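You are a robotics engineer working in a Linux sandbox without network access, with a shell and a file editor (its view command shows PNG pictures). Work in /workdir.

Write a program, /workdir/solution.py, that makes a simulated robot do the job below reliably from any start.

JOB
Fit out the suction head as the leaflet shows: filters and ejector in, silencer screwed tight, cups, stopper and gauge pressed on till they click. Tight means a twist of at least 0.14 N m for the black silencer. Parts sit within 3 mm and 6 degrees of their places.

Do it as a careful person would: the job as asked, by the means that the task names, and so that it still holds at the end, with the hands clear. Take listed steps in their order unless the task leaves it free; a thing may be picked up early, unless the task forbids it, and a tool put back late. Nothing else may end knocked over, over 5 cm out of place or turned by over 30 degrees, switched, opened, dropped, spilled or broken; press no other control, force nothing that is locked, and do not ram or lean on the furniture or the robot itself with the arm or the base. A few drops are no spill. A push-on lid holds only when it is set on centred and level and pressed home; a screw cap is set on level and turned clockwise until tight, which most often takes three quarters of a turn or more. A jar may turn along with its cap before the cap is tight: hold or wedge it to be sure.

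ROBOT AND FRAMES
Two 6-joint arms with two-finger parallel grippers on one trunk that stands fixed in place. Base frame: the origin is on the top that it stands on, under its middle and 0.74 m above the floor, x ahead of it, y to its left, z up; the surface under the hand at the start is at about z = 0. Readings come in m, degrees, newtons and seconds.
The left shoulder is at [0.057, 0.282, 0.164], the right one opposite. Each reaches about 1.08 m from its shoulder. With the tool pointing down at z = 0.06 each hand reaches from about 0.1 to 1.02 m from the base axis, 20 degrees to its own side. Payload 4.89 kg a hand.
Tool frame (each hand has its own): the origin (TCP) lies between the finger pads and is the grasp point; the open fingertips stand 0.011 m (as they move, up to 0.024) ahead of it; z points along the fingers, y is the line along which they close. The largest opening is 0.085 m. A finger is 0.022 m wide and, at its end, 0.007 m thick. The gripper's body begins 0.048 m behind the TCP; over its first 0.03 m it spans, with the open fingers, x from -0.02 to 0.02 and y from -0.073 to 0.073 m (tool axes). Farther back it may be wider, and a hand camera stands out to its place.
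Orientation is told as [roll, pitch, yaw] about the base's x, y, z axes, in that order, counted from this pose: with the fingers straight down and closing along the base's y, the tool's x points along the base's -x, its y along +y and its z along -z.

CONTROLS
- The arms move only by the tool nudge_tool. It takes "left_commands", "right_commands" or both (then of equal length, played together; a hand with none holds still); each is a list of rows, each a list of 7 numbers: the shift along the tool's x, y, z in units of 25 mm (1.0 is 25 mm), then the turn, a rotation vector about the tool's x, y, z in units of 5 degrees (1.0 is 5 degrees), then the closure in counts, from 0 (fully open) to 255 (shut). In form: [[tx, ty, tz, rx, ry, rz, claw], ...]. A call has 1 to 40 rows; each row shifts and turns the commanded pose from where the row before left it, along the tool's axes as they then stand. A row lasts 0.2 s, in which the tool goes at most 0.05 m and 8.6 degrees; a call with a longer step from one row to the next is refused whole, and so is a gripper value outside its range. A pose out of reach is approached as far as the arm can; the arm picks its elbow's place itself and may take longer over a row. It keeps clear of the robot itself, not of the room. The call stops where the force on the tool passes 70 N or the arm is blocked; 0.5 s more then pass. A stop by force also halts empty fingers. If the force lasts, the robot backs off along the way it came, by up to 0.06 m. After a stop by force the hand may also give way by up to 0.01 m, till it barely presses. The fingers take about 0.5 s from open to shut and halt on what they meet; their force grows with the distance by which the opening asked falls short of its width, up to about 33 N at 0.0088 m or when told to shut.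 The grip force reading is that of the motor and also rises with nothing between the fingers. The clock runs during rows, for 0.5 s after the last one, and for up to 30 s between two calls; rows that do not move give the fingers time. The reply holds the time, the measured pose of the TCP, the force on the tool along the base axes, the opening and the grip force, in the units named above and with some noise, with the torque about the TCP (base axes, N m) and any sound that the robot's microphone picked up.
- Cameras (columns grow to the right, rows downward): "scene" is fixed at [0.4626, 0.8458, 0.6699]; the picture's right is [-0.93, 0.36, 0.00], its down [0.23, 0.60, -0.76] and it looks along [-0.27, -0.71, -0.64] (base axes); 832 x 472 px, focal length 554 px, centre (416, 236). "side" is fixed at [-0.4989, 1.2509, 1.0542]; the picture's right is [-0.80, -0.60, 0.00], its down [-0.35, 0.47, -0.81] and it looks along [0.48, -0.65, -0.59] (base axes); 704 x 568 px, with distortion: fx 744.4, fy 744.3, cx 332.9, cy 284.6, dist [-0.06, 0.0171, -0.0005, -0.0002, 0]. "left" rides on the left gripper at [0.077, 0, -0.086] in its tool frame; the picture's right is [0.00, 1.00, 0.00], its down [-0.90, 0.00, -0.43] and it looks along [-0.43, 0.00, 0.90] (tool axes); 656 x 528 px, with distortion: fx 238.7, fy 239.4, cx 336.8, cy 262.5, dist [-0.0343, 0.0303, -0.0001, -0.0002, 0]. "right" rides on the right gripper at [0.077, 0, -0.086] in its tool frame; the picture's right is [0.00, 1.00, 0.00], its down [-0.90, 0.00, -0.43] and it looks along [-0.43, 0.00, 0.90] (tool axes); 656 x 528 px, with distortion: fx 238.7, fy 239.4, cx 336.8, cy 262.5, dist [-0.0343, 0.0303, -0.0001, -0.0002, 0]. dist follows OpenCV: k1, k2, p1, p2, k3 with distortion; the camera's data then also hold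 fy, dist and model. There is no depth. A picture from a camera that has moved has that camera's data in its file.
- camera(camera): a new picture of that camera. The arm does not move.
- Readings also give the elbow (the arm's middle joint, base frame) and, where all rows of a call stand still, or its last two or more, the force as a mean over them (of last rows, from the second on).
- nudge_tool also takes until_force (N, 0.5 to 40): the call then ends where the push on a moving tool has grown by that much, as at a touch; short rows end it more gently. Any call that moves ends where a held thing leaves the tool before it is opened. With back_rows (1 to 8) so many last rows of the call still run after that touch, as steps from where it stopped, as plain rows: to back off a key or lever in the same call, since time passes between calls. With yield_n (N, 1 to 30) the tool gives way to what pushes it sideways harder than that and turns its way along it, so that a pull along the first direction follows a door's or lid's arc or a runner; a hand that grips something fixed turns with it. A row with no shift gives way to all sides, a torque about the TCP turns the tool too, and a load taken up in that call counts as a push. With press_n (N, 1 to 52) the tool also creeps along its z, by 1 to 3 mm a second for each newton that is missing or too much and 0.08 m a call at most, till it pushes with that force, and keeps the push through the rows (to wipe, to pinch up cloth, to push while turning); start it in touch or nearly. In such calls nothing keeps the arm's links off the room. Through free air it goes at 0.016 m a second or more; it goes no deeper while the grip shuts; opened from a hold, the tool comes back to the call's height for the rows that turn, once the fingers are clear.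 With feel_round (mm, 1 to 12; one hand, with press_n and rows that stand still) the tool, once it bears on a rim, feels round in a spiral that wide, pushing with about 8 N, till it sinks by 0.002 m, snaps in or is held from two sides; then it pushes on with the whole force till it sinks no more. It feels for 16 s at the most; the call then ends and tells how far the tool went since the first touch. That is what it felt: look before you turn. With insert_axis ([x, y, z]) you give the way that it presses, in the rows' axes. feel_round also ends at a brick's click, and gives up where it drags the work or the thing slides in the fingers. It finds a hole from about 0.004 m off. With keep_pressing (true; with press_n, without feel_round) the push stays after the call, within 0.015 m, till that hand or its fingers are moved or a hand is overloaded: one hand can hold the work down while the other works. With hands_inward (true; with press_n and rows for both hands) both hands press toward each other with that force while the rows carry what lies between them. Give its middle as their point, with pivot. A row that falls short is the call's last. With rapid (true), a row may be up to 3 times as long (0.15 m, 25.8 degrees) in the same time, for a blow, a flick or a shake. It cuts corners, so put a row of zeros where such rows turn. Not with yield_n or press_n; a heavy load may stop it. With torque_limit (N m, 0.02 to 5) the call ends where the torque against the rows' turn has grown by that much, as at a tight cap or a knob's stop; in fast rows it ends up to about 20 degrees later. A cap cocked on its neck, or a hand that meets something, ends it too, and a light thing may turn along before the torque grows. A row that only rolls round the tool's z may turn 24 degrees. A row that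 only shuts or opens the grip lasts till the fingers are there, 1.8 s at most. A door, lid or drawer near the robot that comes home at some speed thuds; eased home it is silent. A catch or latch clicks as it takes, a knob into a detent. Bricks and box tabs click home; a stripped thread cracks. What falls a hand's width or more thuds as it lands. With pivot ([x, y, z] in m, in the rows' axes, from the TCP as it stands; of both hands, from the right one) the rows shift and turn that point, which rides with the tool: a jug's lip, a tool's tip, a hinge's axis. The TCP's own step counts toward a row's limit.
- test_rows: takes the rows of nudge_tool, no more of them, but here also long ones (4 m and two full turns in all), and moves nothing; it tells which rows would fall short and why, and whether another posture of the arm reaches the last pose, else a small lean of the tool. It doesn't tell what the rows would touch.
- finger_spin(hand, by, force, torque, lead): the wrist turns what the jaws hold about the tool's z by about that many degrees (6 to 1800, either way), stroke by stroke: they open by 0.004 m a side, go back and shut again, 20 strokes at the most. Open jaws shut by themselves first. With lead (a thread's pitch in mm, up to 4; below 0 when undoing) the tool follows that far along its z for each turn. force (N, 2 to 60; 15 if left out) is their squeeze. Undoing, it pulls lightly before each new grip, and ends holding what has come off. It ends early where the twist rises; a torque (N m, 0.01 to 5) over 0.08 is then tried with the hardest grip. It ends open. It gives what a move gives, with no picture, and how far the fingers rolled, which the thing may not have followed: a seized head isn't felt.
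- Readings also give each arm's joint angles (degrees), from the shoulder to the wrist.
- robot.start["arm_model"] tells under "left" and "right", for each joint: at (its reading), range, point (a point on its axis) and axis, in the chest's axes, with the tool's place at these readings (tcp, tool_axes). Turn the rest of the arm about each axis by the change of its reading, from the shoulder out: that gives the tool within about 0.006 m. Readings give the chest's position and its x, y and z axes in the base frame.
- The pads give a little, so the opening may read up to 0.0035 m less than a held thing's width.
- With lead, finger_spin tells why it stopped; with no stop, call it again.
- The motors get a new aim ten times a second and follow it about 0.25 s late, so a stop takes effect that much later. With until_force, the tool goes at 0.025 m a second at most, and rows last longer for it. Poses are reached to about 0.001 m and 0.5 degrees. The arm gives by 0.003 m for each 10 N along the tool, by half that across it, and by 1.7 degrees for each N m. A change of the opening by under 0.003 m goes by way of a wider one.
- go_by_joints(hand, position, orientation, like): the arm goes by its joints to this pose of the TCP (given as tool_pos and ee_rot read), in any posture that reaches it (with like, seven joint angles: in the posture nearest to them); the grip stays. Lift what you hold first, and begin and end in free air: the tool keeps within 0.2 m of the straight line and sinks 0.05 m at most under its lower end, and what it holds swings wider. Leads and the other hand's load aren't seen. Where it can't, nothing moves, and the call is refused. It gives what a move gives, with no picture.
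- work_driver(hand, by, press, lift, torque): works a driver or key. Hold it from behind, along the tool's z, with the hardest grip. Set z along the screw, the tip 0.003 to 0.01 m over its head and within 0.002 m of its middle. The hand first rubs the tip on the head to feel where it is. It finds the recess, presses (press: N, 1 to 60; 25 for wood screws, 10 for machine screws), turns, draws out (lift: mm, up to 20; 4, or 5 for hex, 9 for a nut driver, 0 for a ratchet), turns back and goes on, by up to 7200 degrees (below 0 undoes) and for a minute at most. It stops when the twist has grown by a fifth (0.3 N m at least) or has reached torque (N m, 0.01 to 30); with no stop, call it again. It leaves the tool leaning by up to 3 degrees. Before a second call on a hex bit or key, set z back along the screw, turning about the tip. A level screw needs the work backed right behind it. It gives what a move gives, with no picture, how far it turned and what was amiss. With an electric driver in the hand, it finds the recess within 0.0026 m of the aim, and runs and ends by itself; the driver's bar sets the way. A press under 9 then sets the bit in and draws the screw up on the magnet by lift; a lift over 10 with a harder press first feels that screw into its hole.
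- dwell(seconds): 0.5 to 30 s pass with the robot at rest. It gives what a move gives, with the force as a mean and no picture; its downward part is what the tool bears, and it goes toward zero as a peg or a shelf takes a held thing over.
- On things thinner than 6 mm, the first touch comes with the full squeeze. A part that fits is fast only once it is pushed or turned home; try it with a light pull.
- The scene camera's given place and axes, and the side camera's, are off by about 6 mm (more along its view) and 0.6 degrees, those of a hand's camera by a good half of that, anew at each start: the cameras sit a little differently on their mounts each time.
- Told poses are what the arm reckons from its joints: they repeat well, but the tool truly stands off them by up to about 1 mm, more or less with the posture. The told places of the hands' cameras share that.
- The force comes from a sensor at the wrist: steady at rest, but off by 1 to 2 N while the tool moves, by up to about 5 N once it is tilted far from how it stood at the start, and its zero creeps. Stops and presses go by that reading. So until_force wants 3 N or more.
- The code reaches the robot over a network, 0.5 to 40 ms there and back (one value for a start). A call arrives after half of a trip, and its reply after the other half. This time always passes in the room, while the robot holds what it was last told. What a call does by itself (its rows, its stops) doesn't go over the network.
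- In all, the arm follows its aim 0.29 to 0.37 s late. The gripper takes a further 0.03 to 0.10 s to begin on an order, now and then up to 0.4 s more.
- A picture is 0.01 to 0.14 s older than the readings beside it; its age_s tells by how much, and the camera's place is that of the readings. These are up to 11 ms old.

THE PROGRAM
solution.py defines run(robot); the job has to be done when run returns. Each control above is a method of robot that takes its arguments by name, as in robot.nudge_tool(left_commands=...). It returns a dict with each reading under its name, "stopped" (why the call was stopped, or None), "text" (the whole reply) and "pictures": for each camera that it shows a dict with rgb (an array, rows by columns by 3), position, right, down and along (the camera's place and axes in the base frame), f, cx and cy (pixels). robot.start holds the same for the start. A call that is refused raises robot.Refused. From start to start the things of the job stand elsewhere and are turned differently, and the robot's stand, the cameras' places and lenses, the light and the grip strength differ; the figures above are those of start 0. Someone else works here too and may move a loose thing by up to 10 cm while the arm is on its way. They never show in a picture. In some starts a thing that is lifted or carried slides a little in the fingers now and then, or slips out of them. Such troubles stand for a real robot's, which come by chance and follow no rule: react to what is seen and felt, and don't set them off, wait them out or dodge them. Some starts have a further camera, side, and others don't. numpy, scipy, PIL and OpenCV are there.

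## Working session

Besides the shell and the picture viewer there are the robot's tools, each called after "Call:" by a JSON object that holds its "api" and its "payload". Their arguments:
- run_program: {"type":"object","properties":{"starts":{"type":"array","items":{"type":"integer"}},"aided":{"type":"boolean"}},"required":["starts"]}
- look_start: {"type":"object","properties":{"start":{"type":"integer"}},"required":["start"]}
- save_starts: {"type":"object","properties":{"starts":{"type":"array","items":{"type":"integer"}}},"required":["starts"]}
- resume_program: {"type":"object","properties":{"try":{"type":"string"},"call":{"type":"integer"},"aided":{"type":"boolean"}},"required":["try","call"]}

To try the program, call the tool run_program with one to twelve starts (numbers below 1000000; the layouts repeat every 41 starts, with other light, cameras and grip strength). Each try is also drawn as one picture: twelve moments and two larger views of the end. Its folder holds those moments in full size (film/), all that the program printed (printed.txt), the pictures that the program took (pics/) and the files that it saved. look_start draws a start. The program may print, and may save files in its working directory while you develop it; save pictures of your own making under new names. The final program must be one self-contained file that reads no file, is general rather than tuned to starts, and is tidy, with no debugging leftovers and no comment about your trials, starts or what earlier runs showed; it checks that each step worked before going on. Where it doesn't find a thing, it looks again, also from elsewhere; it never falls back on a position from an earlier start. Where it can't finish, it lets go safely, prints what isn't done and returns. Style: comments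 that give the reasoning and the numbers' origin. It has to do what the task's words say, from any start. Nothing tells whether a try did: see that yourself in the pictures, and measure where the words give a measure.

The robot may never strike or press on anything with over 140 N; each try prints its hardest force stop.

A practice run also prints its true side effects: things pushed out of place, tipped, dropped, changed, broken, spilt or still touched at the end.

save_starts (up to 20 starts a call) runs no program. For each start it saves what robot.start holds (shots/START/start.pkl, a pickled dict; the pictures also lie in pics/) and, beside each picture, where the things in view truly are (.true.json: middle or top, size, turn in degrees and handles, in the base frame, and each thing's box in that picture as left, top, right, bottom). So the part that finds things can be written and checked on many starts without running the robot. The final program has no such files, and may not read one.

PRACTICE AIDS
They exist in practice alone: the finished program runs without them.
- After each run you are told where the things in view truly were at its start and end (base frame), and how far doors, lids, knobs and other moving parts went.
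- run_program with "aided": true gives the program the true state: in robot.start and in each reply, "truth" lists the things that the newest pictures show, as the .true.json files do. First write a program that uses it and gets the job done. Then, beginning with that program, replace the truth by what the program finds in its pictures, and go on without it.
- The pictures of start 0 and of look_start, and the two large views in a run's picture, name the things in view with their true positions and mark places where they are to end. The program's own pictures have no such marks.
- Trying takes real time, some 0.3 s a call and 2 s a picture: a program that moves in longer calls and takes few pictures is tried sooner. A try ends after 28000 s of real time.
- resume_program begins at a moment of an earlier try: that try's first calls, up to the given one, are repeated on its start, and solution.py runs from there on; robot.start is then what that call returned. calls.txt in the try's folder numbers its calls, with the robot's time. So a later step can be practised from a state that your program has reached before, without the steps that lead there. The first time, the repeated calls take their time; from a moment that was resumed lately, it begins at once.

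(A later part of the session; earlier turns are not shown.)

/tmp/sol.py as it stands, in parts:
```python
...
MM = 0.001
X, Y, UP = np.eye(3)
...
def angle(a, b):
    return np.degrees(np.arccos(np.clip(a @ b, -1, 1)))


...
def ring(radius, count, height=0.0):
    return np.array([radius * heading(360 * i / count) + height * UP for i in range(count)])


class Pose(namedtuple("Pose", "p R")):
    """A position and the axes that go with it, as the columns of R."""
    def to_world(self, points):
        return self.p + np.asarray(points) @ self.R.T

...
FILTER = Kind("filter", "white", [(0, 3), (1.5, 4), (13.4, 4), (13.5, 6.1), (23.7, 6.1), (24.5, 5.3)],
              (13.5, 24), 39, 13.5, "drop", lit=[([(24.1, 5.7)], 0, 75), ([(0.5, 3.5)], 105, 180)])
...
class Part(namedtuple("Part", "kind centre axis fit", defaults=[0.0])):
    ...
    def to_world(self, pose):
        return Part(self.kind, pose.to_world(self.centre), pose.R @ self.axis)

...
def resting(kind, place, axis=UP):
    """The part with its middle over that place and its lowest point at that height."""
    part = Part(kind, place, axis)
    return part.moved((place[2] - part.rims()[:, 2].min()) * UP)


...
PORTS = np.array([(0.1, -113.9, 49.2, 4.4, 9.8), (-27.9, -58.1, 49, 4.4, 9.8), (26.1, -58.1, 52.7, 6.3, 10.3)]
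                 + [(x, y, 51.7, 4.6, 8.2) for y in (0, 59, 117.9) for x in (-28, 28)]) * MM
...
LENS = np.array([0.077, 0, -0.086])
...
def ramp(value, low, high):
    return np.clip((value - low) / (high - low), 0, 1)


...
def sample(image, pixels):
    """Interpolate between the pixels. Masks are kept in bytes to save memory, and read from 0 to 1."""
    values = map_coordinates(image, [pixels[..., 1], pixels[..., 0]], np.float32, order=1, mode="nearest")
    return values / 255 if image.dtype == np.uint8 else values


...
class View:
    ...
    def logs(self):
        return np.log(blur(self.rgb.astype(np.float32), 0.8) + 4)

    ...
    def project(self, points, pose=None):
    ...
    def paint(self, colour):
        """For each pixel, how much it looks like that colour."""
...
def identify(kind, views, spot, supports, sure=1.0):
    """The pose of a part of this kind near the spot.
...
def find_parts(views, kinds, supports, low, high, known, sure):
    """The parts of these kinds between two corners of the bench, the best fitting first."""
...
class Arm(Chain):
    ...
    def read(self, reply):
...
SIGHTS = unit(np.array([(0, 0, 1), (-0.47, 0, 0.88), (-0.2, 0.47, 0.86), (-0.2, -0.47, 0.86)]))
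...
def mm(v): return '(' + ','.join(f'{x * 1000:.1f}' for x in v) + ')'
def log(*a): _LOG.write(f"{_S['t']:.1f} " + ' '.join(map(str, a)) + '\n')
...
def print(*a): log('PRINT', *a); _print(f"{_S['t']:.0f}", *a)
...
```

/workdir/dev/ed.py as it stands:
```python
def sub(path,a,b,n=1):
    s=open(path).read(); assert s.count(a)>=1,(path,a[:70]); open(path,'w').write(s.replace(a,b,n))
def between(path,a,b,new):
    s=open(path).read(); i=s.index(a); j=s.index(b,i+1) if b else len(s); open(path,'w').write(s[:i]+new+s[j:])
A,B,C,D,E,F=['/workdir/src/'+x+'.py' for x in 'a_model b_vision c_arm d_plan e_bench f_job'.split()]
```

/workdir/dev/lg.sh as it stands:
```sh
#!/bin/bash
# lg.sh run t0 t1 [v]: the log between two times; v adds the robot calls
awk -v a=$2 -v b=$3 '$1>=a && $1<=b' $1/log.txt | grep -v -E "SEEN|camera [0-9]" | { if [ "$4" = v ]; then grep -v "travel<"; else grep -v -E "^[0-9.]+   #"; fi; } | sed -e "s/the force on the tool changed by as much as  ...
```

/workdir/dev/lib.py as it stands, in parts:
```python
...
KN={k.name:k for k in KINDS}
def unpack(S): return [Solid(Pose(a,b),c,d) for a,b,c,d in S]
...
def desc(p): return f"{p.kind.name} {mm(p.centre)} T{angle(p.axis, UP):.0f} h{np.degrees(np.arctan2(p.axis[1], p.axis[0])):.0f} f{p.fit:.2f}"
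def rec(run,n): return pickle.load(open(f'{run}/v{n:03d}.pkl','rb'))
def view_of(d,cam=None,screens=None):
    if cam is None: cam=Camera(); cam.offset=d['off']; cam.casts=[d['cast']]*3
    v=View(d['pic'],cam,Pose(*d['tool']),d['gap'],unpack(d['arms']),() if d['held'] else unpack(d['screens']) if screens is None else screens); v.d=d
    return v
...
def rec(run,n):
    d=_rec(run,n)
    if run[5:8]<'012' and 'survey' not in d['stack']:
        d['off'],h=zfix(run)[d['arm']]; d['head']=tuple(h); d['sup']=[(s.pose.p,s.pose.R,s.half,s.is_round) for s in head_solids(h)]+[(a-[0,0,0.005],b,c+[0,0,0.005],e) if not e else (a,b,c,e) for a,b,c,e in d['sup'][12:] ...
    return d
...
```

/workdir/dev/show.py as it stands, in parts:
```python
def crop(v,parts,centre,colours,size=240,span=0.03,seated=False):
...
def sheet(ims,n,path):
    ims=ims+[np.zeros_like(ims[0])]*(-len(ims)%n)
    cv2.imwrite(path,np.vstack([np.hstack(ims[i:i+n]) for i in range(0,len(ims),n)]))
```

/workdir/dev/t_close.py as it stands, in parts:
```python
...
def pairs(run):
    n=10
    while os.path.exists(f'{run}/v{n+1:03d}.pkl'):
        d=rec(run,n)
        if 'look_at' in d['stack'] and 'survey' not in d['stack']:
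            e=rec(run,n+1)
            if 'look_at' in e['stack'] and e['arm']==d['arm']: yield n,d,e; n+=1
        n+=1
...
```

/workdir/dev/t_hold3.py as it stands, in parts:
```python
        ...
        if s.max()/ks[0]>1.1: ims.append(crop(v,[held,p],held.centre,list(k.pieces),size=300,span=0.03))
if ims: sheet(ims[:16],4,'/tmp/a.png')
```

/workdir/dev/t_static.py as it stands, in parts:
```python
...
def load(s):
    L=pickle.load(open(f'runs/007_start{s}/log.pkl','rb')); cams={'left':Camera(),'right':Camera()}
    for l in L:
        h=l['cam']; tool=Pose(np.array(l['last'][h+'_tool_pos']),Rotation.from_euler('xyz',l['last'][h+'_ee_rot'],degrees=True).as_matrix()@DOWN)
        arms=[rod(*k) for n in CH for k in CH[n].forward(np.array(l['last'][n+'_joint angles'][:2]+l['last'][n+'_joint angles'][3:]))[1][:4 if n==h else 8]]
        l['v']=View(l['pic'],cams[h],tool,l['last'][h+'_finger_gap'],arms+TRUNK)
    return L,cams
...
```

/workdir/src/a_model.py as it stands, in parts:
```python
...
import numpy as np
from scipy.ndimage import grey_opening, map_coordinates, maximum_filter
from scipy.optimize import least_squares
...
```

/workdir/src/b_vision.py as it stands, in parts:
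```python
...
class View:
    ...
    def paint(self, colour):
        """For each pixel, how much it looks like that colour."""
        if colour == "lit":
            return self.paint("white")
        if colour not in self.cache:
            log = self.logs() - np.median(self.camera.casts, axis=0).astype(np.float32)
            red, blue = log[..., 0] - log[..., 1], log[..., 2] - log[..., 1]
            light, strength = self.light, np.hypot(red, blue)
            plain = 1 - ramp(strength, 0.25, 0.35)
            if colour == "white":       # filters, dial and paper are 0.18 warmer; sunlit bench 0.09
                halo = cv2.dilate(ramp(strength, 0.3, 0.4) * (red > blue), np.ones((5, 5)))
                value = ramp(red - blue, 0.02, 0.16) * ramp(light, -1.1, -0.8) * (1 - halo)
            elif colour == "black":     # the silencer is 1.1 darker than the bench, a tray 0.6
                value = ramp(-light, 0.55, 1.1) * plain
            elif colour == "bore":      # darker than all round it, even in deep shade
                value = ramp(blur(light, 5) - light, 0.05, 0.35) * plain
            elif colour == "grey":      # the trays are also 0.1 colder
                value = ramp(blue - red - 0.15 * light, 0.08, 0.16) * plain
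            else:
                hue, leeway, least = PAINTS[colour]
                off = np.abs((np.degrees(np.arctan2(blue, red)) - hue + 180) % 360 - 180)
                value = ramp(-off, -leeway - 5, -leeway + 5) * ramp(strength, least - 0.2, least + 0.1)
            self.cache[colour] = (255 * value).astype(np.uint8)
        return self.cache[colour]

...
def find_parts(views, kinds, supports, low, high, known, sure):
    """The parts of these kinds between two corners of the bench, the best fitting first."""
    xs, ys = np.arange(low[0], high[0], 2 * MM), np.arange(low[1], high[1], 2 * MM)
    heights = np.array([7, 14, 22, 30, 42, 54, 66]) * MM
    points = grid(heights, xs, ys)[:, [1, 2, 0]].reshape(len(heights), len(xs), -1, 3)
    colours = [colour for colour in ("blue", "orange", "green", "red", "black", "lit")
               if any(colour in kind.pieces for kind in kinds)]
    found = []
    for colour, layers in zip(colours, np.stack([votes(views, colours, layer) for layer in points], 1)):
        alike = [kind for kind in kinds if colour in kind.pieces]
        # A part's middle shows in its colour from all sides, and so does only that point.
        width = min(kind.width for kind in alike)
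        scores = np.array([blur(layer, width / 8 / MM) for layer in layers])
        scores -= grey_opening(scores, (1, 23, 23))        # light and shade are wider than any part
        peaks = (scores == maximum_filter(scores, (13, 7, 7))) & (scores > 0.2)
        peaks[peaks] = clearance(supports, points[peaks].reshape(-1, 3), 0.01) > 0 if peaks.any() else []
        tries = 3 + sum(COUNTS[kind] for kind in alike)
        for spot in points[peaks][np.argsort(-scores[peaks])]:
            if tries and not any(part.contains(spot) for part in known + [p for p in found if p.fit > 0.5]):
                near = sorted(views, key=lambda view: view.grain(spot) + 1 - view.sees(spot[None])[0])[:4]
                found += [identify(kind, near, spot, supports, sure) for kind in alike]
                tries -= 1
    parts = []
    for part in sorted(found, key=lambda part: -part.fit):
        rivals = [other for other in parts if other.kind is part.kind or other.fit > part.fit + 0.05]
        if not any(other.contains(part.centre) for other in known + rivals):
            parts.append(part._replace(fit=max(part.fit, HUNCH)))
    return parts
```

```bash
cd /workdir && W=170 dev/lg.sh runs/016_start3 90 760 | grep -v HOLD; grep SEEN runs/016_start3/log.txt | cut -d' ' -f3- | tr '\n' ';'
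```

```text
91.6 CAL left (284.7,-4.1,0.0) -0.11 (-2.8,1.0,-4.2) [ 0.29 -0.1  -0.11]
91.6 CAL right (284.3,-4.2,0.0) -0.08 (-2.2,-2.2,0.2) [-0.23  0.3  -0.08]
91.6 CAND filter (350.8,-33.4,12.2) T0 h0 f0.51
126.5 INSP filter (350.7,-33.4,12.2) T0 h0 f0.51 err(-0.3,-0.4,0.3) trueT0
126.5 PLAN right fit cost2.3 lean0 hold(0.0,0.0,28.0) play14 tilt0 goal 3
159.4 SITS True 3 2 filter (256.2,-3.7,50.8) T0 h28 f0.65 vs seat (-0.1,0.5,-0.5) seat err(-0.7,-0.2,0.3) trueT0
159.4 CAND filter (475.9,-292.0,12.2) T0 h0 f0.60
164.4 INSP filter (476.7,-291.7,12.2) T0 h0 f0.41 err(-0.3,-0.7,0.3) trueT0
164.4 PLAN right fit cost2.2 lean0 hold(0.0,0.0,28.0) play14 tilt0 goal 4
188.9 SITS True 4 2 filter (312.3,-3.4,50.4) T1 h121 f0.59 vs seat (-0.1,0.8,-0.8) seat err(-0.7,-0.3,0.3) trueT0
188.9 CAND filter (440.9,-430.0,12.2) T0 h0 f0.57
194.1 INSP filter (441.2,-429.5,12.2) T0 h0 f0.54 err(-0.8,-0.5,0.3) trueT0
194.1 PLAN right fit cost2.9 lean0 hold(0.0,0.0,28.0) play14 tilt0 goal 5
223.2 SITS True 5 2 filter (255.5,55.1,51.5) T1 h151 f0.68 vs seat (-0.9,0.3,0.3) seat err(0.4,-0.2,0.3) trueT0
223.2 CAND filter (222.0,-130.1,12.2) T0 h0 f0.31
227.4 INSP filter (221.9,-130.1,12.2) T0 h0 f0.59 err(-1.1,-0.1,0.3) trueT0
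227.4 PLAN right fit cost3.0 lean0 hold(0.0,0.0,28.0) play14 tilt0 goal 6
252.8 SITS True 6 2 filter (312.6,55.5,51.6) T1 h143 f0.61 vs seat (0.2,0.8,0.4) seat err(-0.6,-0.3,0.3) trueT0
252.8 CAND filter (137.3,-304.1,12.2) T0 h0 f0.33
260.4 CAND filter (108.4,-52.5,12.2) T0 h0 f0.19
267.6 INSP filter (108.8,-52.8,12.2) T0 h0 f0.43 err(-0.2,0.2,0.3) trueT0
267.6 PLAN right fit cost2.6 lean0 hold(0.0,0.0,28.0) play14 tilt0 goal 7
290.5 SITS True 7 2 filter (256.2,114.0,51.4) T1 h140 f0.64 vs seat (-0.3,0.3,0.2) seat err(-0.5,-0.3,0.3) trueT0
290.5 CAND filter (17.1,-649.2,6.1) T90 h-13 f0.15
301.6 CAND filter (72.1,-650.7,5.8) T80 h-176 f0.05
305.5 CAND filter (121.1,632.0,12.2) T0 h0 f0.05
315.8 CAND filter (670.3,612.9,12.2) T0 h0 f0.05
326.8 CAND filter (514.4,620.6,12.2) T0 h0 f0.05
331.8 CAND filter (469.7,632.5,14.0) T44 h80 f0.05
335.4 CAND filter (700.7,633.1,14.8) T43 h78 f0.05
347.3 CAND filter (292.4,589.9,11.8) T128 h150 f0.05
352.8 CAND filter (282.4,631.2,12.2) T0 h0 f0.05
358.6 CAND filter (250.2,643.2,12.2) T0 h0 f0.05
383.5 CAND filter (200.6,646.2,22.8) T19 h-148 f0.05
391.0 CAND filter (38.0,509.8,12.2) T0 h0 f0.05
405.2 CAND filter (146.0,431.8,12.2) T132 h-61 f0.05
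412.2 CAND filter (175.3,460.2,6.1) T90 h26 f0.05
416.5 CAND filter (142.0,399.8,12.2) T0 h0 f0.05
420.9 CAND filter (20.0,337.9,11.0) T43 h-121 f0.05
428.7 CAND filter (20.0,263.8,12.2) T0 h0 f0.05
441.7 CAND filter (250.8,0.7,46.3) T65 h23 f0.14
456.7 INSP filter (256.8,-3.9,50.9) T0 h0 f0.52 err(-0.2,0.1,-0.1) trueT0
456.7 PLAN none
456.7 PRINT Setback: there is no way to get at that filter.
456.7 CAND filter (256.8,-3.9,50.9) T0 h0 f0.52
475.9 CAND filter (314.8,66.6,48.4) T43 h-100 f0.25
489.7 CAND filter (346.4,50.1,12.2) T0 h0 f0.05
500.0 CAND filter (234.2,-12.5,9.3) T1 h157 f0.05
510.8 CAND filter (19.2,216.3,10.7) T46 h150 f0.05
517.8 CAND filter (20.0,183.8,12.2) T0 h0 f0.05
521.4 CAND filter (20.0,59.8,12.2) T0 h0 f0.05
531.3 CAND filter (226.6,-58.2,5.8) T80 h-83 f0.09
544.2 CAND filter (255.9,-59.0,53.3) T81 h-57 f0.05
549.2 CAND filter (230.4,14.1,12.3) T108 h96 f0.05
573.5 CAND filter (514.3,-228.2,12.2) T0 h0 f0.05
581.7 CAND filter (500.3,-196.2,12.2) T0 h0 f0.05
601.8 CAND filter (137.1,-304.3,12.2) T0 h0 f0.46
614.8 CAND filter (32.0,-322.3,5.8) T80 h30 f0.05
621.5 CAND filter (69.4,-335.9,11.2) T42 h129 f0.05
625.8 CAND filter (249.6,-166.4,12.2) T0 h0 f0.05
652.1 CAND filter (96.6,-651.9,5.8) T80 h1 f0.05
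657.5 CAND filter (36.5,-530.2,6.1) T90 h-122 f0.05
661.9 CAND filter (40.9,-654.5,0.7) T28 h146 f0.05
667.8 CAND filter (137.6,-304.5,12.2) T0 h0 f0.40
679.6 INSP filter (137.2,-304.3,12.2) T0 h0 f0.47 err(-0.8,-0.3,0.3) trueT0
679.6 PLAN right fit cost5.8 lean-30 hold(-0.8,0.0,27.1) play14 tilt30 goal 8
711.2 SITS True 8 2 filter (311.7,113.9,51.0) T1 h120 f0.61 vs seat (-0.8,0.2,-0.2) seat err(-0.5,-0.4,0.3) trueT0
711.2 CAND small cup (206.6,354.2,16.8) T0 h0 f0.84
722.5 INSP small cup (206.3,354.3,16.8) T0 h0 f0.40 err(-0.7,0.3,-0.2) trueT0
722.5 PLAN left fit cost1.9 lean-30 hold(3.3,0.0,21.8) play14 tilt30 goal 5
747.0 SITS True 5 1 small cup (256.8,54.8,57.7) T0 h110 f0.87 vs seat (-0.0,-0.2,-0.1) seat err(-0.2,-0.0,-0.2) trueT0
747.0 CAND small cup (486.8,321.1,16.8) T0 h0 f0.56
751.9 INSP small cup (487.1,321.9,16.8) T0 h0 f0.78 err(0.1,-0.1,-0.2) trueT0
751.9 PLAN left fit cost0.4 lean0 hold(0.0,0.0,22.7) play14 tilt0 goal 6
large cup (216.5,173.6,16.8) T0 h0 f0.99;silencer (427.2,36.7,19.0) T0 h0 f0.89;large cup (568.6,246.5,16.8) T0 h0 f0.89;ejector (455.3,-180.2,5.4) T90 h9 f0.88;stopper (296.0,-421.3,13.0) T0 h0 f0.85;large cup (175.0,99.0,16.8) T0 h0 f0.82;small cup (486.9,320.9,16.8) T0 h0 f0.79;small cup (206.5,353.8,16.8) T0 h0 f0.67;gauge (390.4,-114.6,16.5) T0 h0 f0.62;filter (475.9,-292.0,12.2) T0 h0 f0.60;large cup (326.0,158.9,17.0) T0 h0 f0.58;filter (440.9,-430.0,12.2) T0 h0 f0.57;filter (350.8,-33.4,12.2) T0 h0 f0.51;silencer (308.7,-264.4,53.6) T0 h0 f0.42;filter (137.3,-304.1,12.2) T0 h0 f0.33;filter (222.0,-130.1,12.2) T0 h0 f0.31;silencer (317.5,-361.5,33.3) T19 h-57 f0.21;filter (108.4,-52.5,12.2) T0 h0 f0.19;filter (17.1,-649.2,6.1) T90 h-13 f0.15;gauge (19.4,-651.1,13.5) T46 h23 f0.14;gauge (318.3,-254.4,19.3) T90 h177 f0.14;silencer (316.8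,-219.7,27.7) T61 h52 f0.12;gauge (309.8,-211.0,27.5) T67 h-32 f0.11;small cup (222.0,315.9,30.3) T166 h-41 f0.08;ejector (428.0,-166.9,18.0) T0 h-74 f0.08;ejector (442.4,-168.4,5.4) T90 h-89 f0.06;gauge (81.9,-655.3,13.5) T46 h41 f0.05;filter (72.1,-650.7,5.8) T80 h-176 f0.05;gauge (348.0,-38.5,47.8) T97 h-180 f0.05;filter (121.1,632.0,12.2) T0 h0 f0.05;gauge (124.6,615.6,13.5) T46 h47 f0.05;gauge (109.5,-43.2,16.5) T0 h0 f0.05;gauge (674.0,608.5,16.5) T0 h0 f0.05;filter (670.3,612.9,12.2) T0 h0 f0.05;
```

```bash
cd /workdir && export OMP_NUM_THREADS=1 && grep -E "camera [0-9]" runs/016_start3/log.txt | awk '($1>252&&$1<262)||($1>601&&$1<616)||($1>667&&$1<681)||($1>441&&$1<458)'; cat dev/t_close.py; grep -E "CAND|INSP|PRINT|PLAN" runs/016_start17/log.txt | awk '$1<760' | cut -c1-110
```

```text
252.8   #192 camera 47
258.6   #195 camera 48
260.4   #198 camera 49
441.7   #368 camera 102
454.9   #371 camera 103
456.7   #374 camera 104
601.8   #490 camera 142
607.0   #493 camera 143
608.5   #496 camera 144
612.9   #499 camera 145
614.8   #502 camera 146
667.8   #550 camera 162
678.1   #553 camera 163
679.6   #556 camera 164
"identify every true part near the aim of each pair of close pictures"
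exec(open('dev/lib.py').read())
def pairs(run):
    n=10
    while os.path.exists(f'{run}/v{n+1:03d}.pkl'):
        d=rec(run,n)
        if 'look_at' in d['stack'] and 'survey' not in d['stack']:
            e=rec(run,n+1)
            if 'look_at' in e['stack'] and e['arm']==d['arm']: yield n,d,e; n+=1
        n+=1
if __name__=='__main__':
  E={}
  for run in sys.argv[1:]:
    done=set()
    for n,d,e in pairs(run):
        V=None
        for t in d['truth']:
            c=np.array(t['centre']); key=(t['name'],tuple(np.round(c*300)),tuple(np.round(d['tool'][0]*30)))
            if t['name'] not in NAME or key in done or not any(u['centre']==t['centre'] for u in e['truth']): continue
            if max(np.linalg.norm(c-x['pic']['position']) for x in (d,e))>0.21: continue
            V=V or [view_of(d),view_of(e)]
            if min(v.sees(c+ring(0.012,4)).min() for v in V)<1: continue
            done.add(key); k=NAME[t['name']]; t0=time.time(); p=identify(k,V,c+[0.002,-0.002,0.003],unpack(d['sup'])); er=(p.centre-c)*1000; dT=angle(p.axis,UP)-t['tilt']
            if np.linalg.norm(er)>2.2 or abs(dT)>6 or p.fit<0.35: print(run[5:],n,desc(p),mm(er/1000),'T',t['tilt'],f'{time.time()-t0:.1f}s')
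            else: E.setdefault(k.name,[]).append([*er,dT,p.fit])
  for k,v in E.items(): print(k,len(v),np.round(np.mean(v,0),2),np.round(np.std(v,0),2),'minfit',round(min(x[4] for x in v),2))
97.8 CAND filter (427.0,-201.8,12.2) T0 h0 f0.49
132.9 INSP filter (426.7,-201.7,12.2) T0 h0 f0.57 err(-0.3,1.3,0.3) trueT0
132.9 PLAN right fit cost2.2 lean0 hold(0.0,0.0,28.0) play14 tilt0 goal 3
170.2 CAND filter (437.4,-357.7,18.3) T0 h0 f0.50
175.9 INSP filter (437.7,-357.2,18.3) T0 h0 f0.44 err(-0.3,0.8,0.3) trueT0
175.9 PLAN right fit cost2.2 lean0 hold(0.0,0.0,28.0) play14 tilt0 goal 4
210.0 CAND filter (386.9,-95.3,12.2) T0 h0 f0.38
214.2 INSP filter (385.7,-95.0,12.2) T0 h0 f0.53 err(-0.3,1.0,0.3) trueT0
214.2 PLAN right fit cost2.2 lean0 hold(0.0,0.0,28.0) play14 tilt0 goal 5
245.5 CAND filter (418.9,-135.4,12.2) T0 h0 f0.50
250.4 INSP filter (419.0,-135.4,12.2) T0 h0 f0.64 err(-1.0,0.6,0.3) trueT0
250.4 PLAN right fit cost2.3 lean0 hold(0.0,0.0,28.0) play14 tilt0 goal 6
280.6 CAND filter (181.0,-311.6,12.2) T0 h0 f0.26
288.3 CAND filter (152.4,-104.7,12.2) T0 h0 f0.16
299.7 INSP filter (152.5,-105.0,12.2) T0 h0 f0.53 err(-0.5,1.0,0.3) trueT0
299.7 PLAN right fit cost2.2 lean0 hold(0.0,0.0,28.0) play14 tilt0 goal 7
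331.1 CAND filter (204.8,584.3,10.4) T48 h87 f0.05
341.2 CAND filter (123.6,595.7,12.2) T0 h0 f0.05
348.1 CAND filter (668.8,585.3,12.2) T0 h0 f0.05
358.9 CAND filter (692.4,543.3,12.2) T0 h0 f0.05
365.0 CAND filter (685.0,596.8,12.2) T0 h0 f0.05
369.9 CAND filter (469.3,584.8,14.4) T42 h83 f0.05
380.3 CAND filter (289.5,584.8,10.4) T48 h97 f0.05
385.4 CAND filter (251.2,595.2,12.2) T0 h0 f0.05
411.1 CAND filter (208.2,586.6,11.9) T128 h-85 f0.05
423.1 CAND filter (58.0,295.1,12.2) T0 h0 f0.05
428.4 CAND filter (20.0,265.1,12.2) T0 h0 f0.05
432.8 CAND filter (20.0,163.1,12.2) T0 h0 f0.05
442.8 CAND filter (232.9,1.4,9.7) T113 h-131 f0.25
456.2 CAND filter (231.9,44.2,18.3) T52 h75 f0.05
462.4 CAND filter (235.4,87.9,12.5) T180 h0 f0.05
468.3 CAND filter (227.7,-67.8,5.7) T80 h52 f0.05
490.5 CAND filter (249.2,-139.0,45.2) T50 h55 f0.05
504.6 CAND filter (252.9,-103.1,52.4) T134 h107 f0.05
509.6 CAND filter (229.8,-100.7,12.0) T100 h-93 f0.05
518.7 CAND filter (235.7,-33.8,12.3) T0 h0 f0.05
552.4 CAND filter (181.3,-312.1,12.2) T0 h0 f0.56
563.0 CAND filter (283.0,-172.3,54.5) T129 h84 f0.13
603.0 CAND filter (183.3,-697.9,12.2) T0 h0 f0.05
611.5 CAND filter (181.4,-312.5,12.2) T0 h0 f0.27
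648.7 CAND filter (241.8,-79.9,32.2) T102 h89 f0.06
666.8 CAND filter (268.2,-117.3,55.6) T36 h21 f0.05
674.4 CAND filter (236.0,-34.8,12.3) T0 h0 f0.05
710.0 CAND filter (97.1,-234.4,6.1) T90 h175 f0.05
720.1 CAND filter (139.0,-233.4,12.2) T0 h0 f0.05
725.7 CAND filter (48.0,-307.1,12.2) T0 h0 f0.05
734.0 CAND filter (181.5,-312.9,12.2) T0 h0 f0.14
738.5 INSP filter (180.9,-312.2,12.2) T0 h0 f0.26 err(-0.1,0.8,0.3) trueT0
738.5 PLAN right fit cost5.5 lean30 hold(0.8,0.0,27.1) play14 tilt30 goal 8
```

```bash
cd /workdir && export OMP_NUM_THREADS=1 && grep -E "camera [0-9]" runs/016_start17/log.txt | awk '($1>281&&$1<289)||($1>553&&$1<564)||($1>612&&$1<649)||($1>734&&$1<739)' | tr '\n' ';'; cat > dev/t_f.py <<'EOF'
"t_f.py run:n:m:x:y:z[:kind] ...: a close pair, with paint and outline"
exec(open('dev/lib.py').read())
ims=[]
for a in sys.argv[1:]:
    run,n,m,x,y,z,*k=a.split(':'); c=np.array([x,y,z],float)/1000; k=KN[k[0].replace('_',' ')] if k else FILTER
    V=[view_of(rec('runs/'+run,int(i))) for i in (n,m)]
    p=identify(k,V,c,unpack(V[0].d['sup'])); print(a,desc(p),[desc(q) for q in find_parts(V,[k],unpack(V[0].d['sup']),c[:2]-0.03,c[:2]+0.03,[],0.55)])
    for v in V:
        ims.append(crop(v,[p],c,list(k.pieces),size=250,span=0.03))
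        rgb=v.rgb; v.rgb=np.repeat((v.paint(k.colour)//2+v.open//4)[...,None],3,2); L=v.logs; v.logs=lambda:np.log(np.full(rgb.shape,130.0))+v.light[...,None]; ims.append(crop(v,[],c,[],size=250,span=0.03))
sheet(ims,4,'/tmp/a.png')
EOF
python3 dev/t_f.py 016_start3:48:49:137:-304:12 016_start3:143:144:137:-304:12 016_start3:163:164:137:-304:12
```

```text
286.5   #199 camera 48;288.3   #202 camera 49;555.6   #432 camera 121;557.2   #435 camera 122;560.9   #438 camera 123;563.0   #441 camera 124;617.7   #470 camera 133;619.3   #473 camera 134;628.0   #476 camera 135;630.1   #479 camera 136;646.7   #483 camera 137;648.7   #486 camera 138;736.9   #533 camera 153;738.5   #536 camera 154;016_start3:48:49:137:-304:12 filter (137.1,-304.7,12.2) T0 h0 f0.20 ['filter (137.1,-304.7,12.2) T0 h0 f0.20']
016_start3:143:144:137:-304:12 filter (137.6,-304.0,12.2) T0 h0 f0.11 ['filter (137.6,-304.0,12.2) T0 h0 f0.11', 'filter (146.6,-284.0,50.2) T169 h-37 f0.05']
016_start3:163:164:137:-304:12 filter (137.2,-304.3,12.2) T0 h0 f0.47 ['filter (137.2,-304.3,12.2) T0 h0 f0.46']
```

View /tmp/a.png

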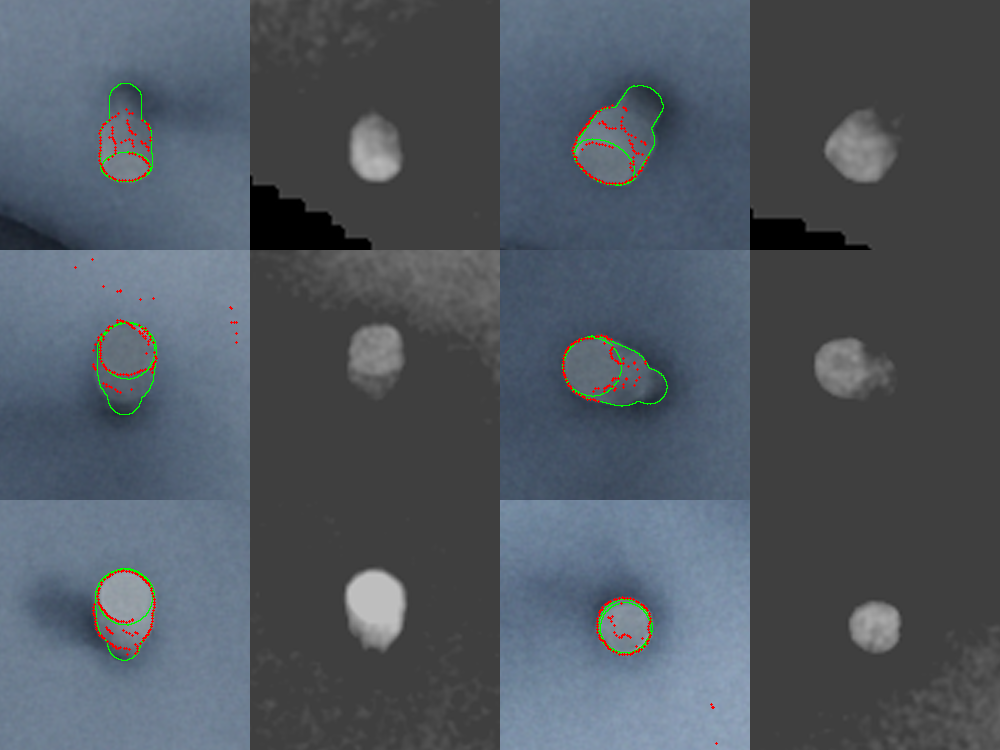

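```bash
cd /workdir && export OMP_NUM_THREADS=1 && cat > dev/t_white.py <<'EOF'
"true and false filter fits over all close pairs"
exec(open('dev/t_close.py').read().split("if __name__")[0])
if os.environ.get('P'): exec(open(os.environ['P']).read())
TRUE,FALSE=[],[]
for run in sys.argv[2:]:
    for n,d,e in pairs(run):
        if 'inspect' not in d['stack'] or 'search' in d['stack'] or any(k!='filter' for k,_ in d['fitted']) or len(d['fitted'])==6: continue
        V=[view_of(d),view_of(e)]; sup=unpack(d['sup'])
        # the aim: where two of the sights meet
        best=None
        for a,b in itertools.permutations(SIGHTS,2):
            R=V[0].tool.R; p,q=[v.tool.to_world(LENS) for v in V]; A=np.column_stack([R@a,-R@b]); s,res=np.linalg.lstsq(A,q-p,rcond=None)[:2]
            er=np.linalg.norm(A@s-(q-p))+abs(s[0]-s[1])+abs((p+s[0]*R@a)[2]-0.02)*0.1
            if s[0]>0.1 and (best is None or er<best[0]): best=(er,p+s[0]*R@a)
        c=best[1]; head=Pose(*d['head']); known=[resting(FILTER,head.to_world([*PORTS[p,:2],FILTER.seat])) for _,p in d['fitted']]
        P=find_parts(V,[FILTER],sup,c[:2]-0.04,c[:2]+0.04,known,0.55)
        T=[t for t in d['truth']+e['truth'] if t['name']=='white filter']
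        for t in {tuple(t['centre']):t for t in T}.values():
            if np.abs(np.array(t['centre'])-c).max()<0.03 and t['centre'][2]<0.045:
                m=[p for p in P if np.linalg.norm(p.centre-t['centre'])<0.004 and abs(angle(p.axis,UP)-t['tilt'])<12]
                TRUE.append((round(m[0].fit,2) if m else 0,run[5:],n,mm(t['centre'])))
        for p in P:
            if p.fit>0.08 and not any(np.linalg.norm(p.centre-t['centre'])<0.004 and abs(angle(p.axis,UP)-t['tilt'])<12 for t in T): FALSE.append((round(p.fit,2),run[5:],n,desc(p)))
pickle.dump((TRUE,FALSE),open(f'/tmp/w_{sys.argv[1]}.pkl','wb'))
print(len(TRUE),np.round(np.percentile([t[0] for t in TRUE],[10,25,50,75]),2)); [print(' T',*t) for t in sorted(TRUE)[:8]]
print(len(FALSE)); [print(' F',*t) for t in sorted(FALSE)[::-1][:8]]
EOF
(time python3 dev/t_white.py a runs/016_start3 runs/016_start1[025] > /tmp/o1.txt 2>&1 &  python3 dev/t_white.py b runs/016_start17 runs/016_start2* runs/013_start[489] > /tmp/o2.txt 2>&1; wait); cat /tmp/o1.txt /tmp/o2.txt
```

```text
31 [0.26 0.42 0.5  0.57]
 T 0 016_start15 42 (213.0,35.0,12.0)
 T 0.11 016_start3 143 (138.0,-304.0,12.0)
 T 0.2 016_start3 48 (138.0,-304.0,12.0)
 T 0.26 016_start10 51 (150.0,-255.0,12.0)
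 T 0.32 016_start12 53 (243.0,-341.0,12.0)
 T 0.34 016_start10 38 (181.0,-395.0,12.0)
 T 0.4 016_start3 33 (477.0,-291.0,12.0)
 T 0.42 016_start12 43 (210.0,-304.0,12.0)
2
 F 0.62 016_start15 42 filter (213.6,34.6,15.1) T0 h0 f0.62
 F 0.09 016_start12 28 filter (319.2,45.8,61.7) T29 h-55 f0.09
52 [0.24 0.35 0.51 0.6 ]
 T 0 016_start17 48 (181.0,-313.0,12.0)
 T 0.13 016_start17 121 (181.0,-313.0,12.0)
 T 0.15 013_start9 126 (176.0,-307.0,12.0)
 T 0.16 013_start9 55 (176.0,-307.0,12.0)
 T 0.21 016_start20 40 (240.0,-330.0,12.0)
 T 0.24 016_start17 133 (181.0,-313.0,12.0)
 T 0.25 016_start17 153 (181.0,-313.0,12.0)
 T 0.25 016_start20 38 (206.0,-435.0,12.0)
5
 F 0.12 013_start8 59 filter (451.9,-128.8,27.1) T88 h69 f0.12
 F 0.1 016_start17 48 filter (182.0,-319.8,15.3) T49 h93 f0.10
 F 0.1 013_start4 67 filter (50.6,776.3,23.8) T13 h-69 f0.10
 F 0.08 013_start9 69 filter (380.7,653.7,51.8) T82 h-169 f0.08
 F 0.08 013_start4 113 filter (231.5,-365.5,41.9) T144 h-133 f0.08
real	0m39.147s
user	0m37.919s
sys	0m0.738s
```

```bash
cd /workdir && export OMP_NUM_THREADS=1 && python3 dev/t_f.py 016_start17:48:49:181:-313:12 016_start17:121:122:181:-313:12 013_start9:55:56:176:-307:12 016_start15:42:43:213:35:12; python3 - <<'EOF'
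exec(open('dev/lib.py').read())
for run,n,c in (('016_start17',48,(181,-313,24)),('016_start17',49,(181,-313,24)),('016_start3',143,(138,-304,24)),('016_start3',48,(138,-304,24)),('013_start9',55,(176,-307,24)),('016_start3',33,(477,-291,24))):
    v=view_of(rec('runs/'+run,n)); c=np.array(c)*MM; log=v.logs()-np.median(v.camera.casts,axis=0); w=log[...,0]-log[...,2]
    top=v.project(c+ring(0.003,8)); bg=v.project(c*[1,1,0]+ring(0.025,12))
    print(run,n,'top',np.round([sample(w,top).mean(),sample(v.light,top).mean()],2),'bench',np.round(sample(w,bg),2),np.round(sample(v.light,bg),1))
EOF
```

```text
016_start17:48:49:181:-313:12 filter (181.5,-312.8,12.2) T0 h0 f0.06 ['filter (182.0,-319.6,15.4) T49 h93 f0.10']
016_start17:121:122:181:-313:12 filter (181.1,-312.2,12.2) T0 h0 f0.14 ['filter (181.1,-312.2,12.2) T0 h0 f0.13']
013_start9:55:56:176:-307:12 filter (177.6,-306.7,12.2) T0 h0 f0.17 ['filter (177.6,-306.7,12.2) T0 h0 f0.16']
016_start15:42:43:213:35:12 filter (213.6,34.8,12.5) T14 h27 f0.69 ['filter (213.6,34.6,15.1) T0 h0 f0.62', 'filter (209.3,29.1,6.1) T90 h41 f0.05']
016_start17 48 top [ 0.1  -0.12] bench [-0.07 -0.07 -0.05 -0.08 -0.07 -0.07 -0.1  -0.08 -0.09  0.07 -0.07 -0.06] [-0.4 -0.3 -0.2 -0.3 -0.4 -0.5 -0.5 -0.5 -0.6 -0.2 -0.5 -0.4]
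016_start17 49 top [ 0.07 -0.06] bench [-0.08 -0.09 -0.09 -0.09 -0.09 -0.08 -0.08 -0.05  0.05 -0.09 -0.08 -0.07] [-0.3 -0.3 -0.3 -0.3 -0.4 -0.3 -0.3 -0.4 -0.1 -0.3 -0.4 -0.3]
016_start3 143 top [ 0.09 -0.12] bench [-0.08 -0.05 -0.03  0.02  0.02  0.04  0.03  0.02 -0.03 -0.09 -0.1  -0.1 ] [-0.4 -0.3 -0.2 -0.1 -0.   0.   0.  -0.  -0.1 -0.4 -0.4 -0.5]
016_start3 48 top [0.13 0.01] bench [-0.04 -0.01  0.01  0.02  0.03  0.02  0.    0.   -0.02  0.12 -0.03 -0.05] [-0.3 -0.2 -0.1 -0.  -0.  -0.1 -0.1 -0.1 -0.2 -0.  -0.1 -0.3]
013_start9 55 top [ 0.07 -0.25] bench [-0.08 -0.16 -0.09 -0.07 -0.07 -0.08 -0.07 -0.08  0.08 -0.05 -0.07 -0.07] [-0.6 -1.4 -0.8 -0.5 -0.5 -0.5 -0.5 -0.5 -0.2 -0.5 -0.5 -0.5]
016_start3 33 top [0.17 0.31] bench [-0.01  0.02  0.02  0.03  0.02  0.01  0.01 -0.    0.    0.    0.01 -0.04] [ 0.1  0.1  0.1  0.1  0.1  0.1  0.1  0.1  0.1  0.1  0.1 -0.1]
```

View /tmp/a.png

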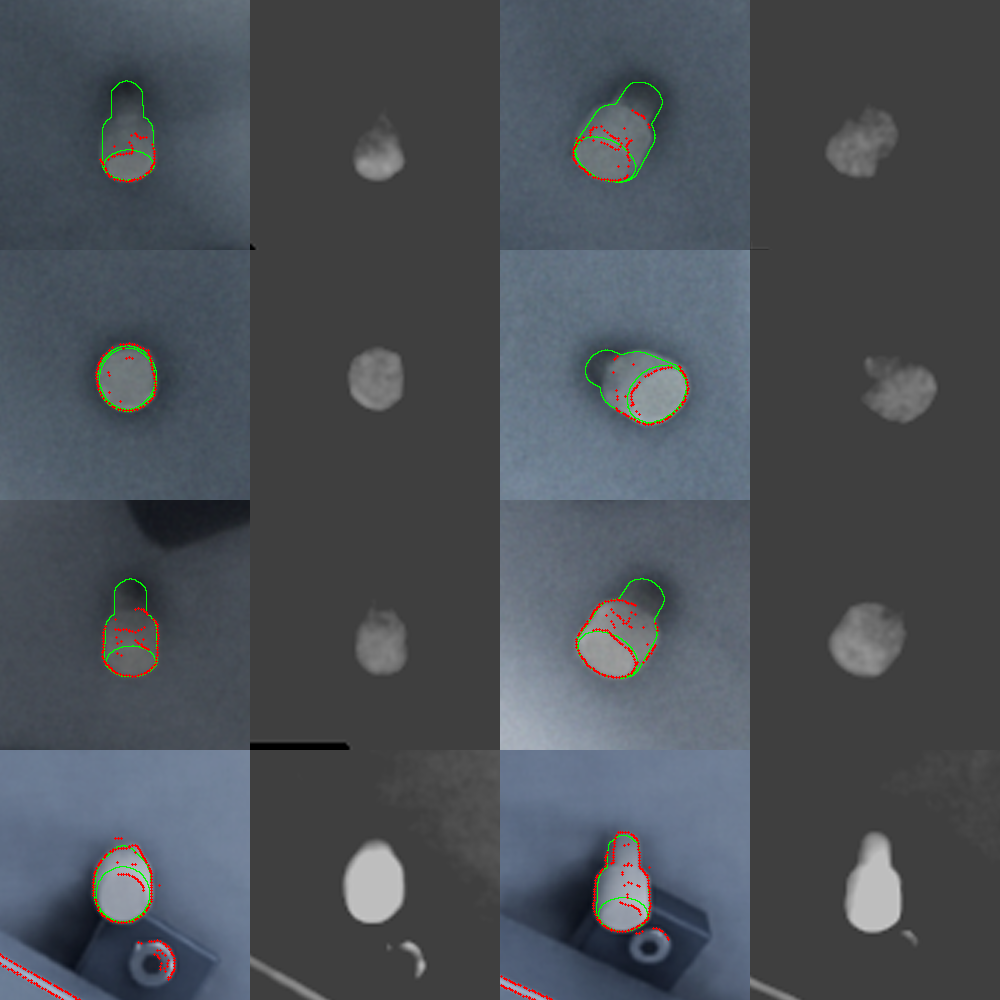

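```bash
cd /workdir && export OMP_NUM_THREADS=1 && cp -r src src_016 && python3 - <<'EOF'
exec(open('dev/ed.py').read())
sub(B,'''                value = ramp(red - blue, 0.02, 0.16) * ramp(light, -1.1, -0.8) * (1 - halo)
''','''                shade = median_filter((red - blue)[::6, ::6], 11).clip(-0.1, 0)     # up to 0.1 colder
                warmth = red - blue - cv2.resize(shade, light.shape[::-1])
                value = ramp(warmth, 0.02, 0.16) * ramp(light, -1.1, -0.8) * (1 - halo)
''')
sub(A,'map_coordinates, maximum_filter','map_coordinates, maximum_filter, median_filter')
EOF
cat > dev/tw.sh <<'EOF'
(python3 dev/t_white.py a runs/016_start3 runs/016_start1[025] > /tmp/o1.txt 2>&1 &  python3 dev/t_white.py b runs/016_start17 runs/016_start2* runs/013_start[489] > /tmp/o2.txt 2>&1; wait); cat /tmp/o1.txt /tmp/o2.txt
EOF
bash dev/tw.sh; cat dev/t_survey.py
```

```text
31 [0.39 0.52 0.57 0.62]
 T 0 016_start15 42 (213.0,35.0,12.0)
 T 0.26 016_start10 51 (150.0,-255.0,12.0)
 T 0.3 016_start3 143 (138.0,-304.0,12.0)
 T 0.39 016_start3 48 (138.0,-304.0,12.0)
 T 0.4 016_start3 33 (477.0,-291.0,12.0)
 T 0.44 016_start10 38 (181.0,-395.0,12.0)
 T 0.47 016_start10 62 (150.0,-255.0,12.0)
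 T 0.52 016_start12 43 (210.0,-304.0,12.0)
5
 F 0.62 016_start15 42 filter (213.6,34.6,15.1) T0 h0 f0.62
 F 0.11 016_start15 28 filter (317.9,13.0,40.8) T80 h2 f0.11
 F 0.1 016_start3 125 filter (246.7,-63.6,60.3) T49 h154 f0.10
 F 0.08 016_start12 43 filter (223.0,-300.7,38.1) T31 h12 f0.08
 F 0.08 016_start12 28 filter (326.2,-0.6,60.5) T151 h-24 f0.08
52 [0.48 0.53 0.58 0.64]
 T 0.4 016_start20 40 (240.0,-330.0,12.0)
 T 0.41 013_start9 32 (350.0,7.0,6.0)
 T 0.42 013_start8 43 (521.0,-115.0,12.0)
 T 0.44 013_start9 126 (176.0,-307.0,12.0)
 T 0.44 016_start17 48 (181.0,-313.0,12.0)
 T 0.48 013_start9 55 (176.0,-307.0,12.0)
 T 0.49 013_start8 33 (446.0,6.0,12.0)
 T 0.5 016_start20 38 (206.0,-435.0,12.0)
15
 F 0.17 013_start8 57 filter (417.8,-119.5,108.2) T27 h-156 f0.17
 F 0.13 013_start8 59 filter (448.4,-118.8,16.7) T42 h27 f0.13
 F 0.11 016_start20 75 filter (402.8,-203.2,30.6) T62 h158 f0.11
 F 0.11 016_start17 99 filter (248.9,-107.0,59.0) T130 h-45 f0.11
 F 0.11 013_start4 113 filter (235.7,-356.8,28.9) T54 h-101 f0.11
 F 0.1 013_start4 57 filter (235.8,-362.1,27.2) T142 h70 f0.10
 F 0.1 013_start4 57 filter (213.9,-363.2,22.2) T11 h-165 f0.10
 F 0.09 016_start20 38 filter (214.5,-439.6,22.7) T13 h52 f0.09
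exec(open('dev/lib.py').read())
for run in sys.argv[2:]:
    S,V,T=survey_views(run); t0=time.time(); hy=S['head'][0]
    sup=unpack(rec(run,len(V))['sup']) if run[5:8]<'012' else unpack(S['sup'])
    parts=[unp(p) for p in S['loose']] if sys.argv[1]=='saved' else find_parts(V,KINDS,sup,(0.02,hy[1]-0.64),hy[:2]+[0.43,0.64],[],0.5)
    print(run[5:],len(V),len(S['sup'])-12,len(S['screens']),round(time.time()-t0),report(parts,T,4,0.28))
    if os.environ.get('H'): print('   hunches',[f"{p.kind.name[:3]}{p.fit:.2f}" for p in parts if p.fit<=0.25])
```

```bash
cd /workdir && export OMP_NUM_THREADS=1 && sed -i 's/parts.append(part._replace(fit=max(part.fit, HUNCH)))/parts.append(part)/' src/b_vision.py && (H=1 python3 dev/t_survey.py redo runs/016_* > /tmp/o1.txt 2>&1 & H=1 python3 dev/t_survey.py redo runs/013_start{4,8,9} runs/012_start{0,6,11} > /tmp/o2.txt 2>&1; wait); cat /tmp/o1.txt /tmp/o2.txt | sed "s/'//g" | cut -c1-420
```

```text
016_start10 28 22 4 15 16 ok mean [ 0.1  1.  -0.   0.7]; FALSE eject [ 477 -319   18] f0.44; FALSE filte [  11 -696    6] f0.30
   hunches [lar0.18, fil0.15, fil0.12, gau0.09, gau0.08, gau0.06, gau0.06, eje0.05, sma0.03, gau0.03, fil0.03, gau0.02, gau0.01, eje0.00, sto0.00]
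016_start12 28 22 4 22 16 ok mean [-0.2  1.8  0.   0.7]; FALSE silen [ 291 -110   39] f0.49
   hunches [sil0.20, sil0.11, fil0.10, gau0.10, gau0.07, gau0.07, gau0.03, gau0.02, gau0.02, gau0.01, gau0.01, gau0.01, fil0.01, gau0.00, fil0.00, fil0.00, sto0.00, sto0.00]
016_start15 28 22 4 19 13 ok mean [-1.2 -0.4 -0.1  0.7]; filte -2,0,3 f0.71 T80/105; eject -1,-0,0 f0.87 T180/0; silen -2,-2,3 f0.50 T0/14; FALSE gauge [418 -26  22] f0.53
   hunches [gau0.18, sil0.15, sil0.11, gau0.10, gau0.08, sil0.06, gau0.06, gau0.06, gau0.04, gau0.03, fil0.02, gau0.02, fil0.02, gau0.01, gau0.01, fil0.01, sto0.00]
016_start17 28 22 4 24 13 ok mean [0.2 0.9 0.  0.7]; filte -1,1,0 f0.16 T0/0; stopp -1,0,-7 f0.83 T0/180; gauge -1,3,1 f0.42 T0/12; FALSE silen [ 367 -247   34] f0.67; FALSE silen [ 332 -277   52] f0.48; FALSE gauge [ 364 -258   51] f0.26
   hunches [sil0.23, gau0.20, fil0.16, gau0.08, gau0.08, gau0.07, sil0.06, gau0.03, gau0.03, fil0.03, gau0.01, gau0.01, gau0.01, fil0.00]
016_start20 28 22 4 18 16 ok mean [-0.5 -1.  -0.   0.6]; 
   hunches [sil0.23, sil0.16, gau0.16, gau0.06, lar0.05, fil0.04, fil0.03, gau0.03, gau0.02, gau0.02, gau0.01, gau0.01, gau0.01, fil0.00, gau0.00, gau0.00, eje0.00, sto0.00, sto0.00, sil0.00]
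016_start26 28 22 4 16 16 ok mean [ 0.4 -0.3 -0.   0.7]; 
   hunches [gau0.13, lar0.10, gau0.07, gau0.06, sil0.04, fil0.04, fil0.03, gau0.02, gau0.02, gau0.02, gau0.02, gau0.01, gau0.01, gau0.01, fil0.00, fil0.00]
016_start3 28 22 4 20 16 ok mean [-0.5 -0.5  0.   0.7]; FALSE silen [ 309 -264   54] f0.42
   hunches [sil0.21, fil0.15, gau0.14, gau0.14, sil0.12, gau0.11, sma0.08, eje0.08, sma0.07, eje0.06, gau0.05, fil0.04, gau0.03, fil0.02, gau0.02, gau0.01, gau0.01, gau0.01, gau0.00, fil0.00]
013_start4 28 18 4 25 16 ok mean [ 0.5 -0.1  0.   0.7]; FALSE silen [266 -93  14] f0.28
   hunches [sil0.23, gau0.18, gau0.17, sil0.16, sil0.15, gau0.15, gau0.09, gau0.04, gau0.02, gau0.01, gau0.01, fil0.01]
013_start8 28 18 4 16 16 ok mean [ 0.1  1.3 -0.   0.7]; 
   hunches [gau0.14, sil0.13, gau0.13, sil0.08, gau0.07, gau0.06, lar0.03, gau0.03, eje0.03, fil0.02, eje0.02, gau0.02, gau0.02, gau0.01, gau0.01, fil0.01, gau0.01, gau0.01, gau0.00, eje0.00, fil0.00, fil0.00]
013_start9 28 18 4 19 16 ok mean [0.8 0.1 0.1 0.6]; FALSE gauge [ 219 -258   20] f0.29
   hunches [sil0.18, sil0.16, gau0.16, sto0.06, gau0.03, gau0.02, gau0.02, gau0.02, gau0.02, gau0.01, fil0.01, fil0.01, sto0.00]
012_start0 28 18 4 19 15 ok mean [-0.5 -0.5  0.   0.7]; filte 4,-3,-1 f0.57 T40/0
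   hunches [sil0.17, sil0.15, gau0.13, sil0.13, gau0.13, gau0.12, gau0.11, gau0.04, gau0.01, gau0.01, gau0.01, lar0.00, gau0.00, gau0.00, fil0.00, fil0.00, fil0.00]
012_start6 26 18 4 16 16 ok mean [ 1.5  0.  -0.   0.7]; FALSE eject [  44 -150    5] f0.81
   hunches [sil0.23, sil0.22, sil0.14, gau0.13, gau0.06, gau0.05, gau0.04, gau0.03, gau0.02, gau0.02, gau0.02, fil0.01, gau0.01, fil0.01, fil0.01, fil0.01]
Traceback (most recent call last):
  File "/workdir/dev/t_survey.py", line 3, in <module>
    S,V,T=survey_views(run); t0=time.time(); hy=S[head][0]
          ~~~~~~~~~~~~^^^^^
  File "<string>", line 60, in survey_views
  File "<string>", line 16, in survey_views
FileNotFoundError: [Errno 2] No such file or directory: runs/012_start11/survey.pkl
```

```bash
cd /workdir && export OMP_NUM_THREADS=1 && cat > dev/t_moves.py <<'EOF'
"when did things move, by the logged truth"
import sys,pickle,os,numpy as np
for run in sys.argv[1:]:
    last={}
    for n in range(500):
        if not os.path.exists(f'{run}/v{n:03d}.pkl'): break
        d=pickle.load(open(f'{run}/v{n:03d}.pkl','rb'))
        for t in d['truth'] or []:
            if any(s in t['name'] for s in ('filter','cup')) and 'board' not in t['name']: continue
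            c=np.array(t.get('centre',t.get('top'))); k=t['name']
            if k in last and np.linalg.norm(c-last[k][0])>0.0025 and not (d['held'] and d['held'][0] in k) and last[k][0][2]<0.06 and not (0.045<c[2]<0.065):
                print(run[5:],k,f"t{last[k][1]:.0f}-{d['t']:.0f} v{n}",np.round(last[k][0]*1000),'->',np.round(c*1000),t.get('tilt'))
            last[k]=(c,d['t'])
EOF
python3 dev/t_moves.py runs/016_*; W=150 dev/lg.sh runs/016_start17 1080 1200
```

```text
016_start12 vacuum gauge t762-797 v101 [ 277. -114.   13.] -> [ 207. -114.   13.] 47
016_start17 red stopper t1021-1028 v191 [ 383. -322.   19.] -> [ 375. -318.   19.] 180
016_start17 vacuum gauge t1021-1028 v191 [ 369. -284.   24.] -> [ 385. -211.   20.] 92
016_start17 vacuum gauge t1298-1316 v213 [ 385. -211.   20.] -> [ 379. -210.   20.] 92
1170.6 SITS True 2 1 silencer (310.7,-111.4,61.4) T0 h-22 f0.90 vs seat (-0.1,-0.3,1.4) seat err(-0.2,0.9,0.0) trueT0
1170.6 CAND stopper (382.5,-321.1,19.0) T180 h-76 f0.62
1176.9 INSP stopper (374.8,-317.9,19.6) T178 h122 f0.91 err(-0.2,0.1,0.6) trueT180
1176.9 PLAN right turn cost6.3 lean-135 hold(-3.1,0.0,17.6) play14 tilt43 goal stopper (420.0,-160.0,17.2) T115 h0 f0.00
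1199.4 HOLD stopper kept f0.90 was err(-0.5,0.2,0.1) trueT117 T115 seen err(-0.7,0.8,0.3) T120 gap15.9
```

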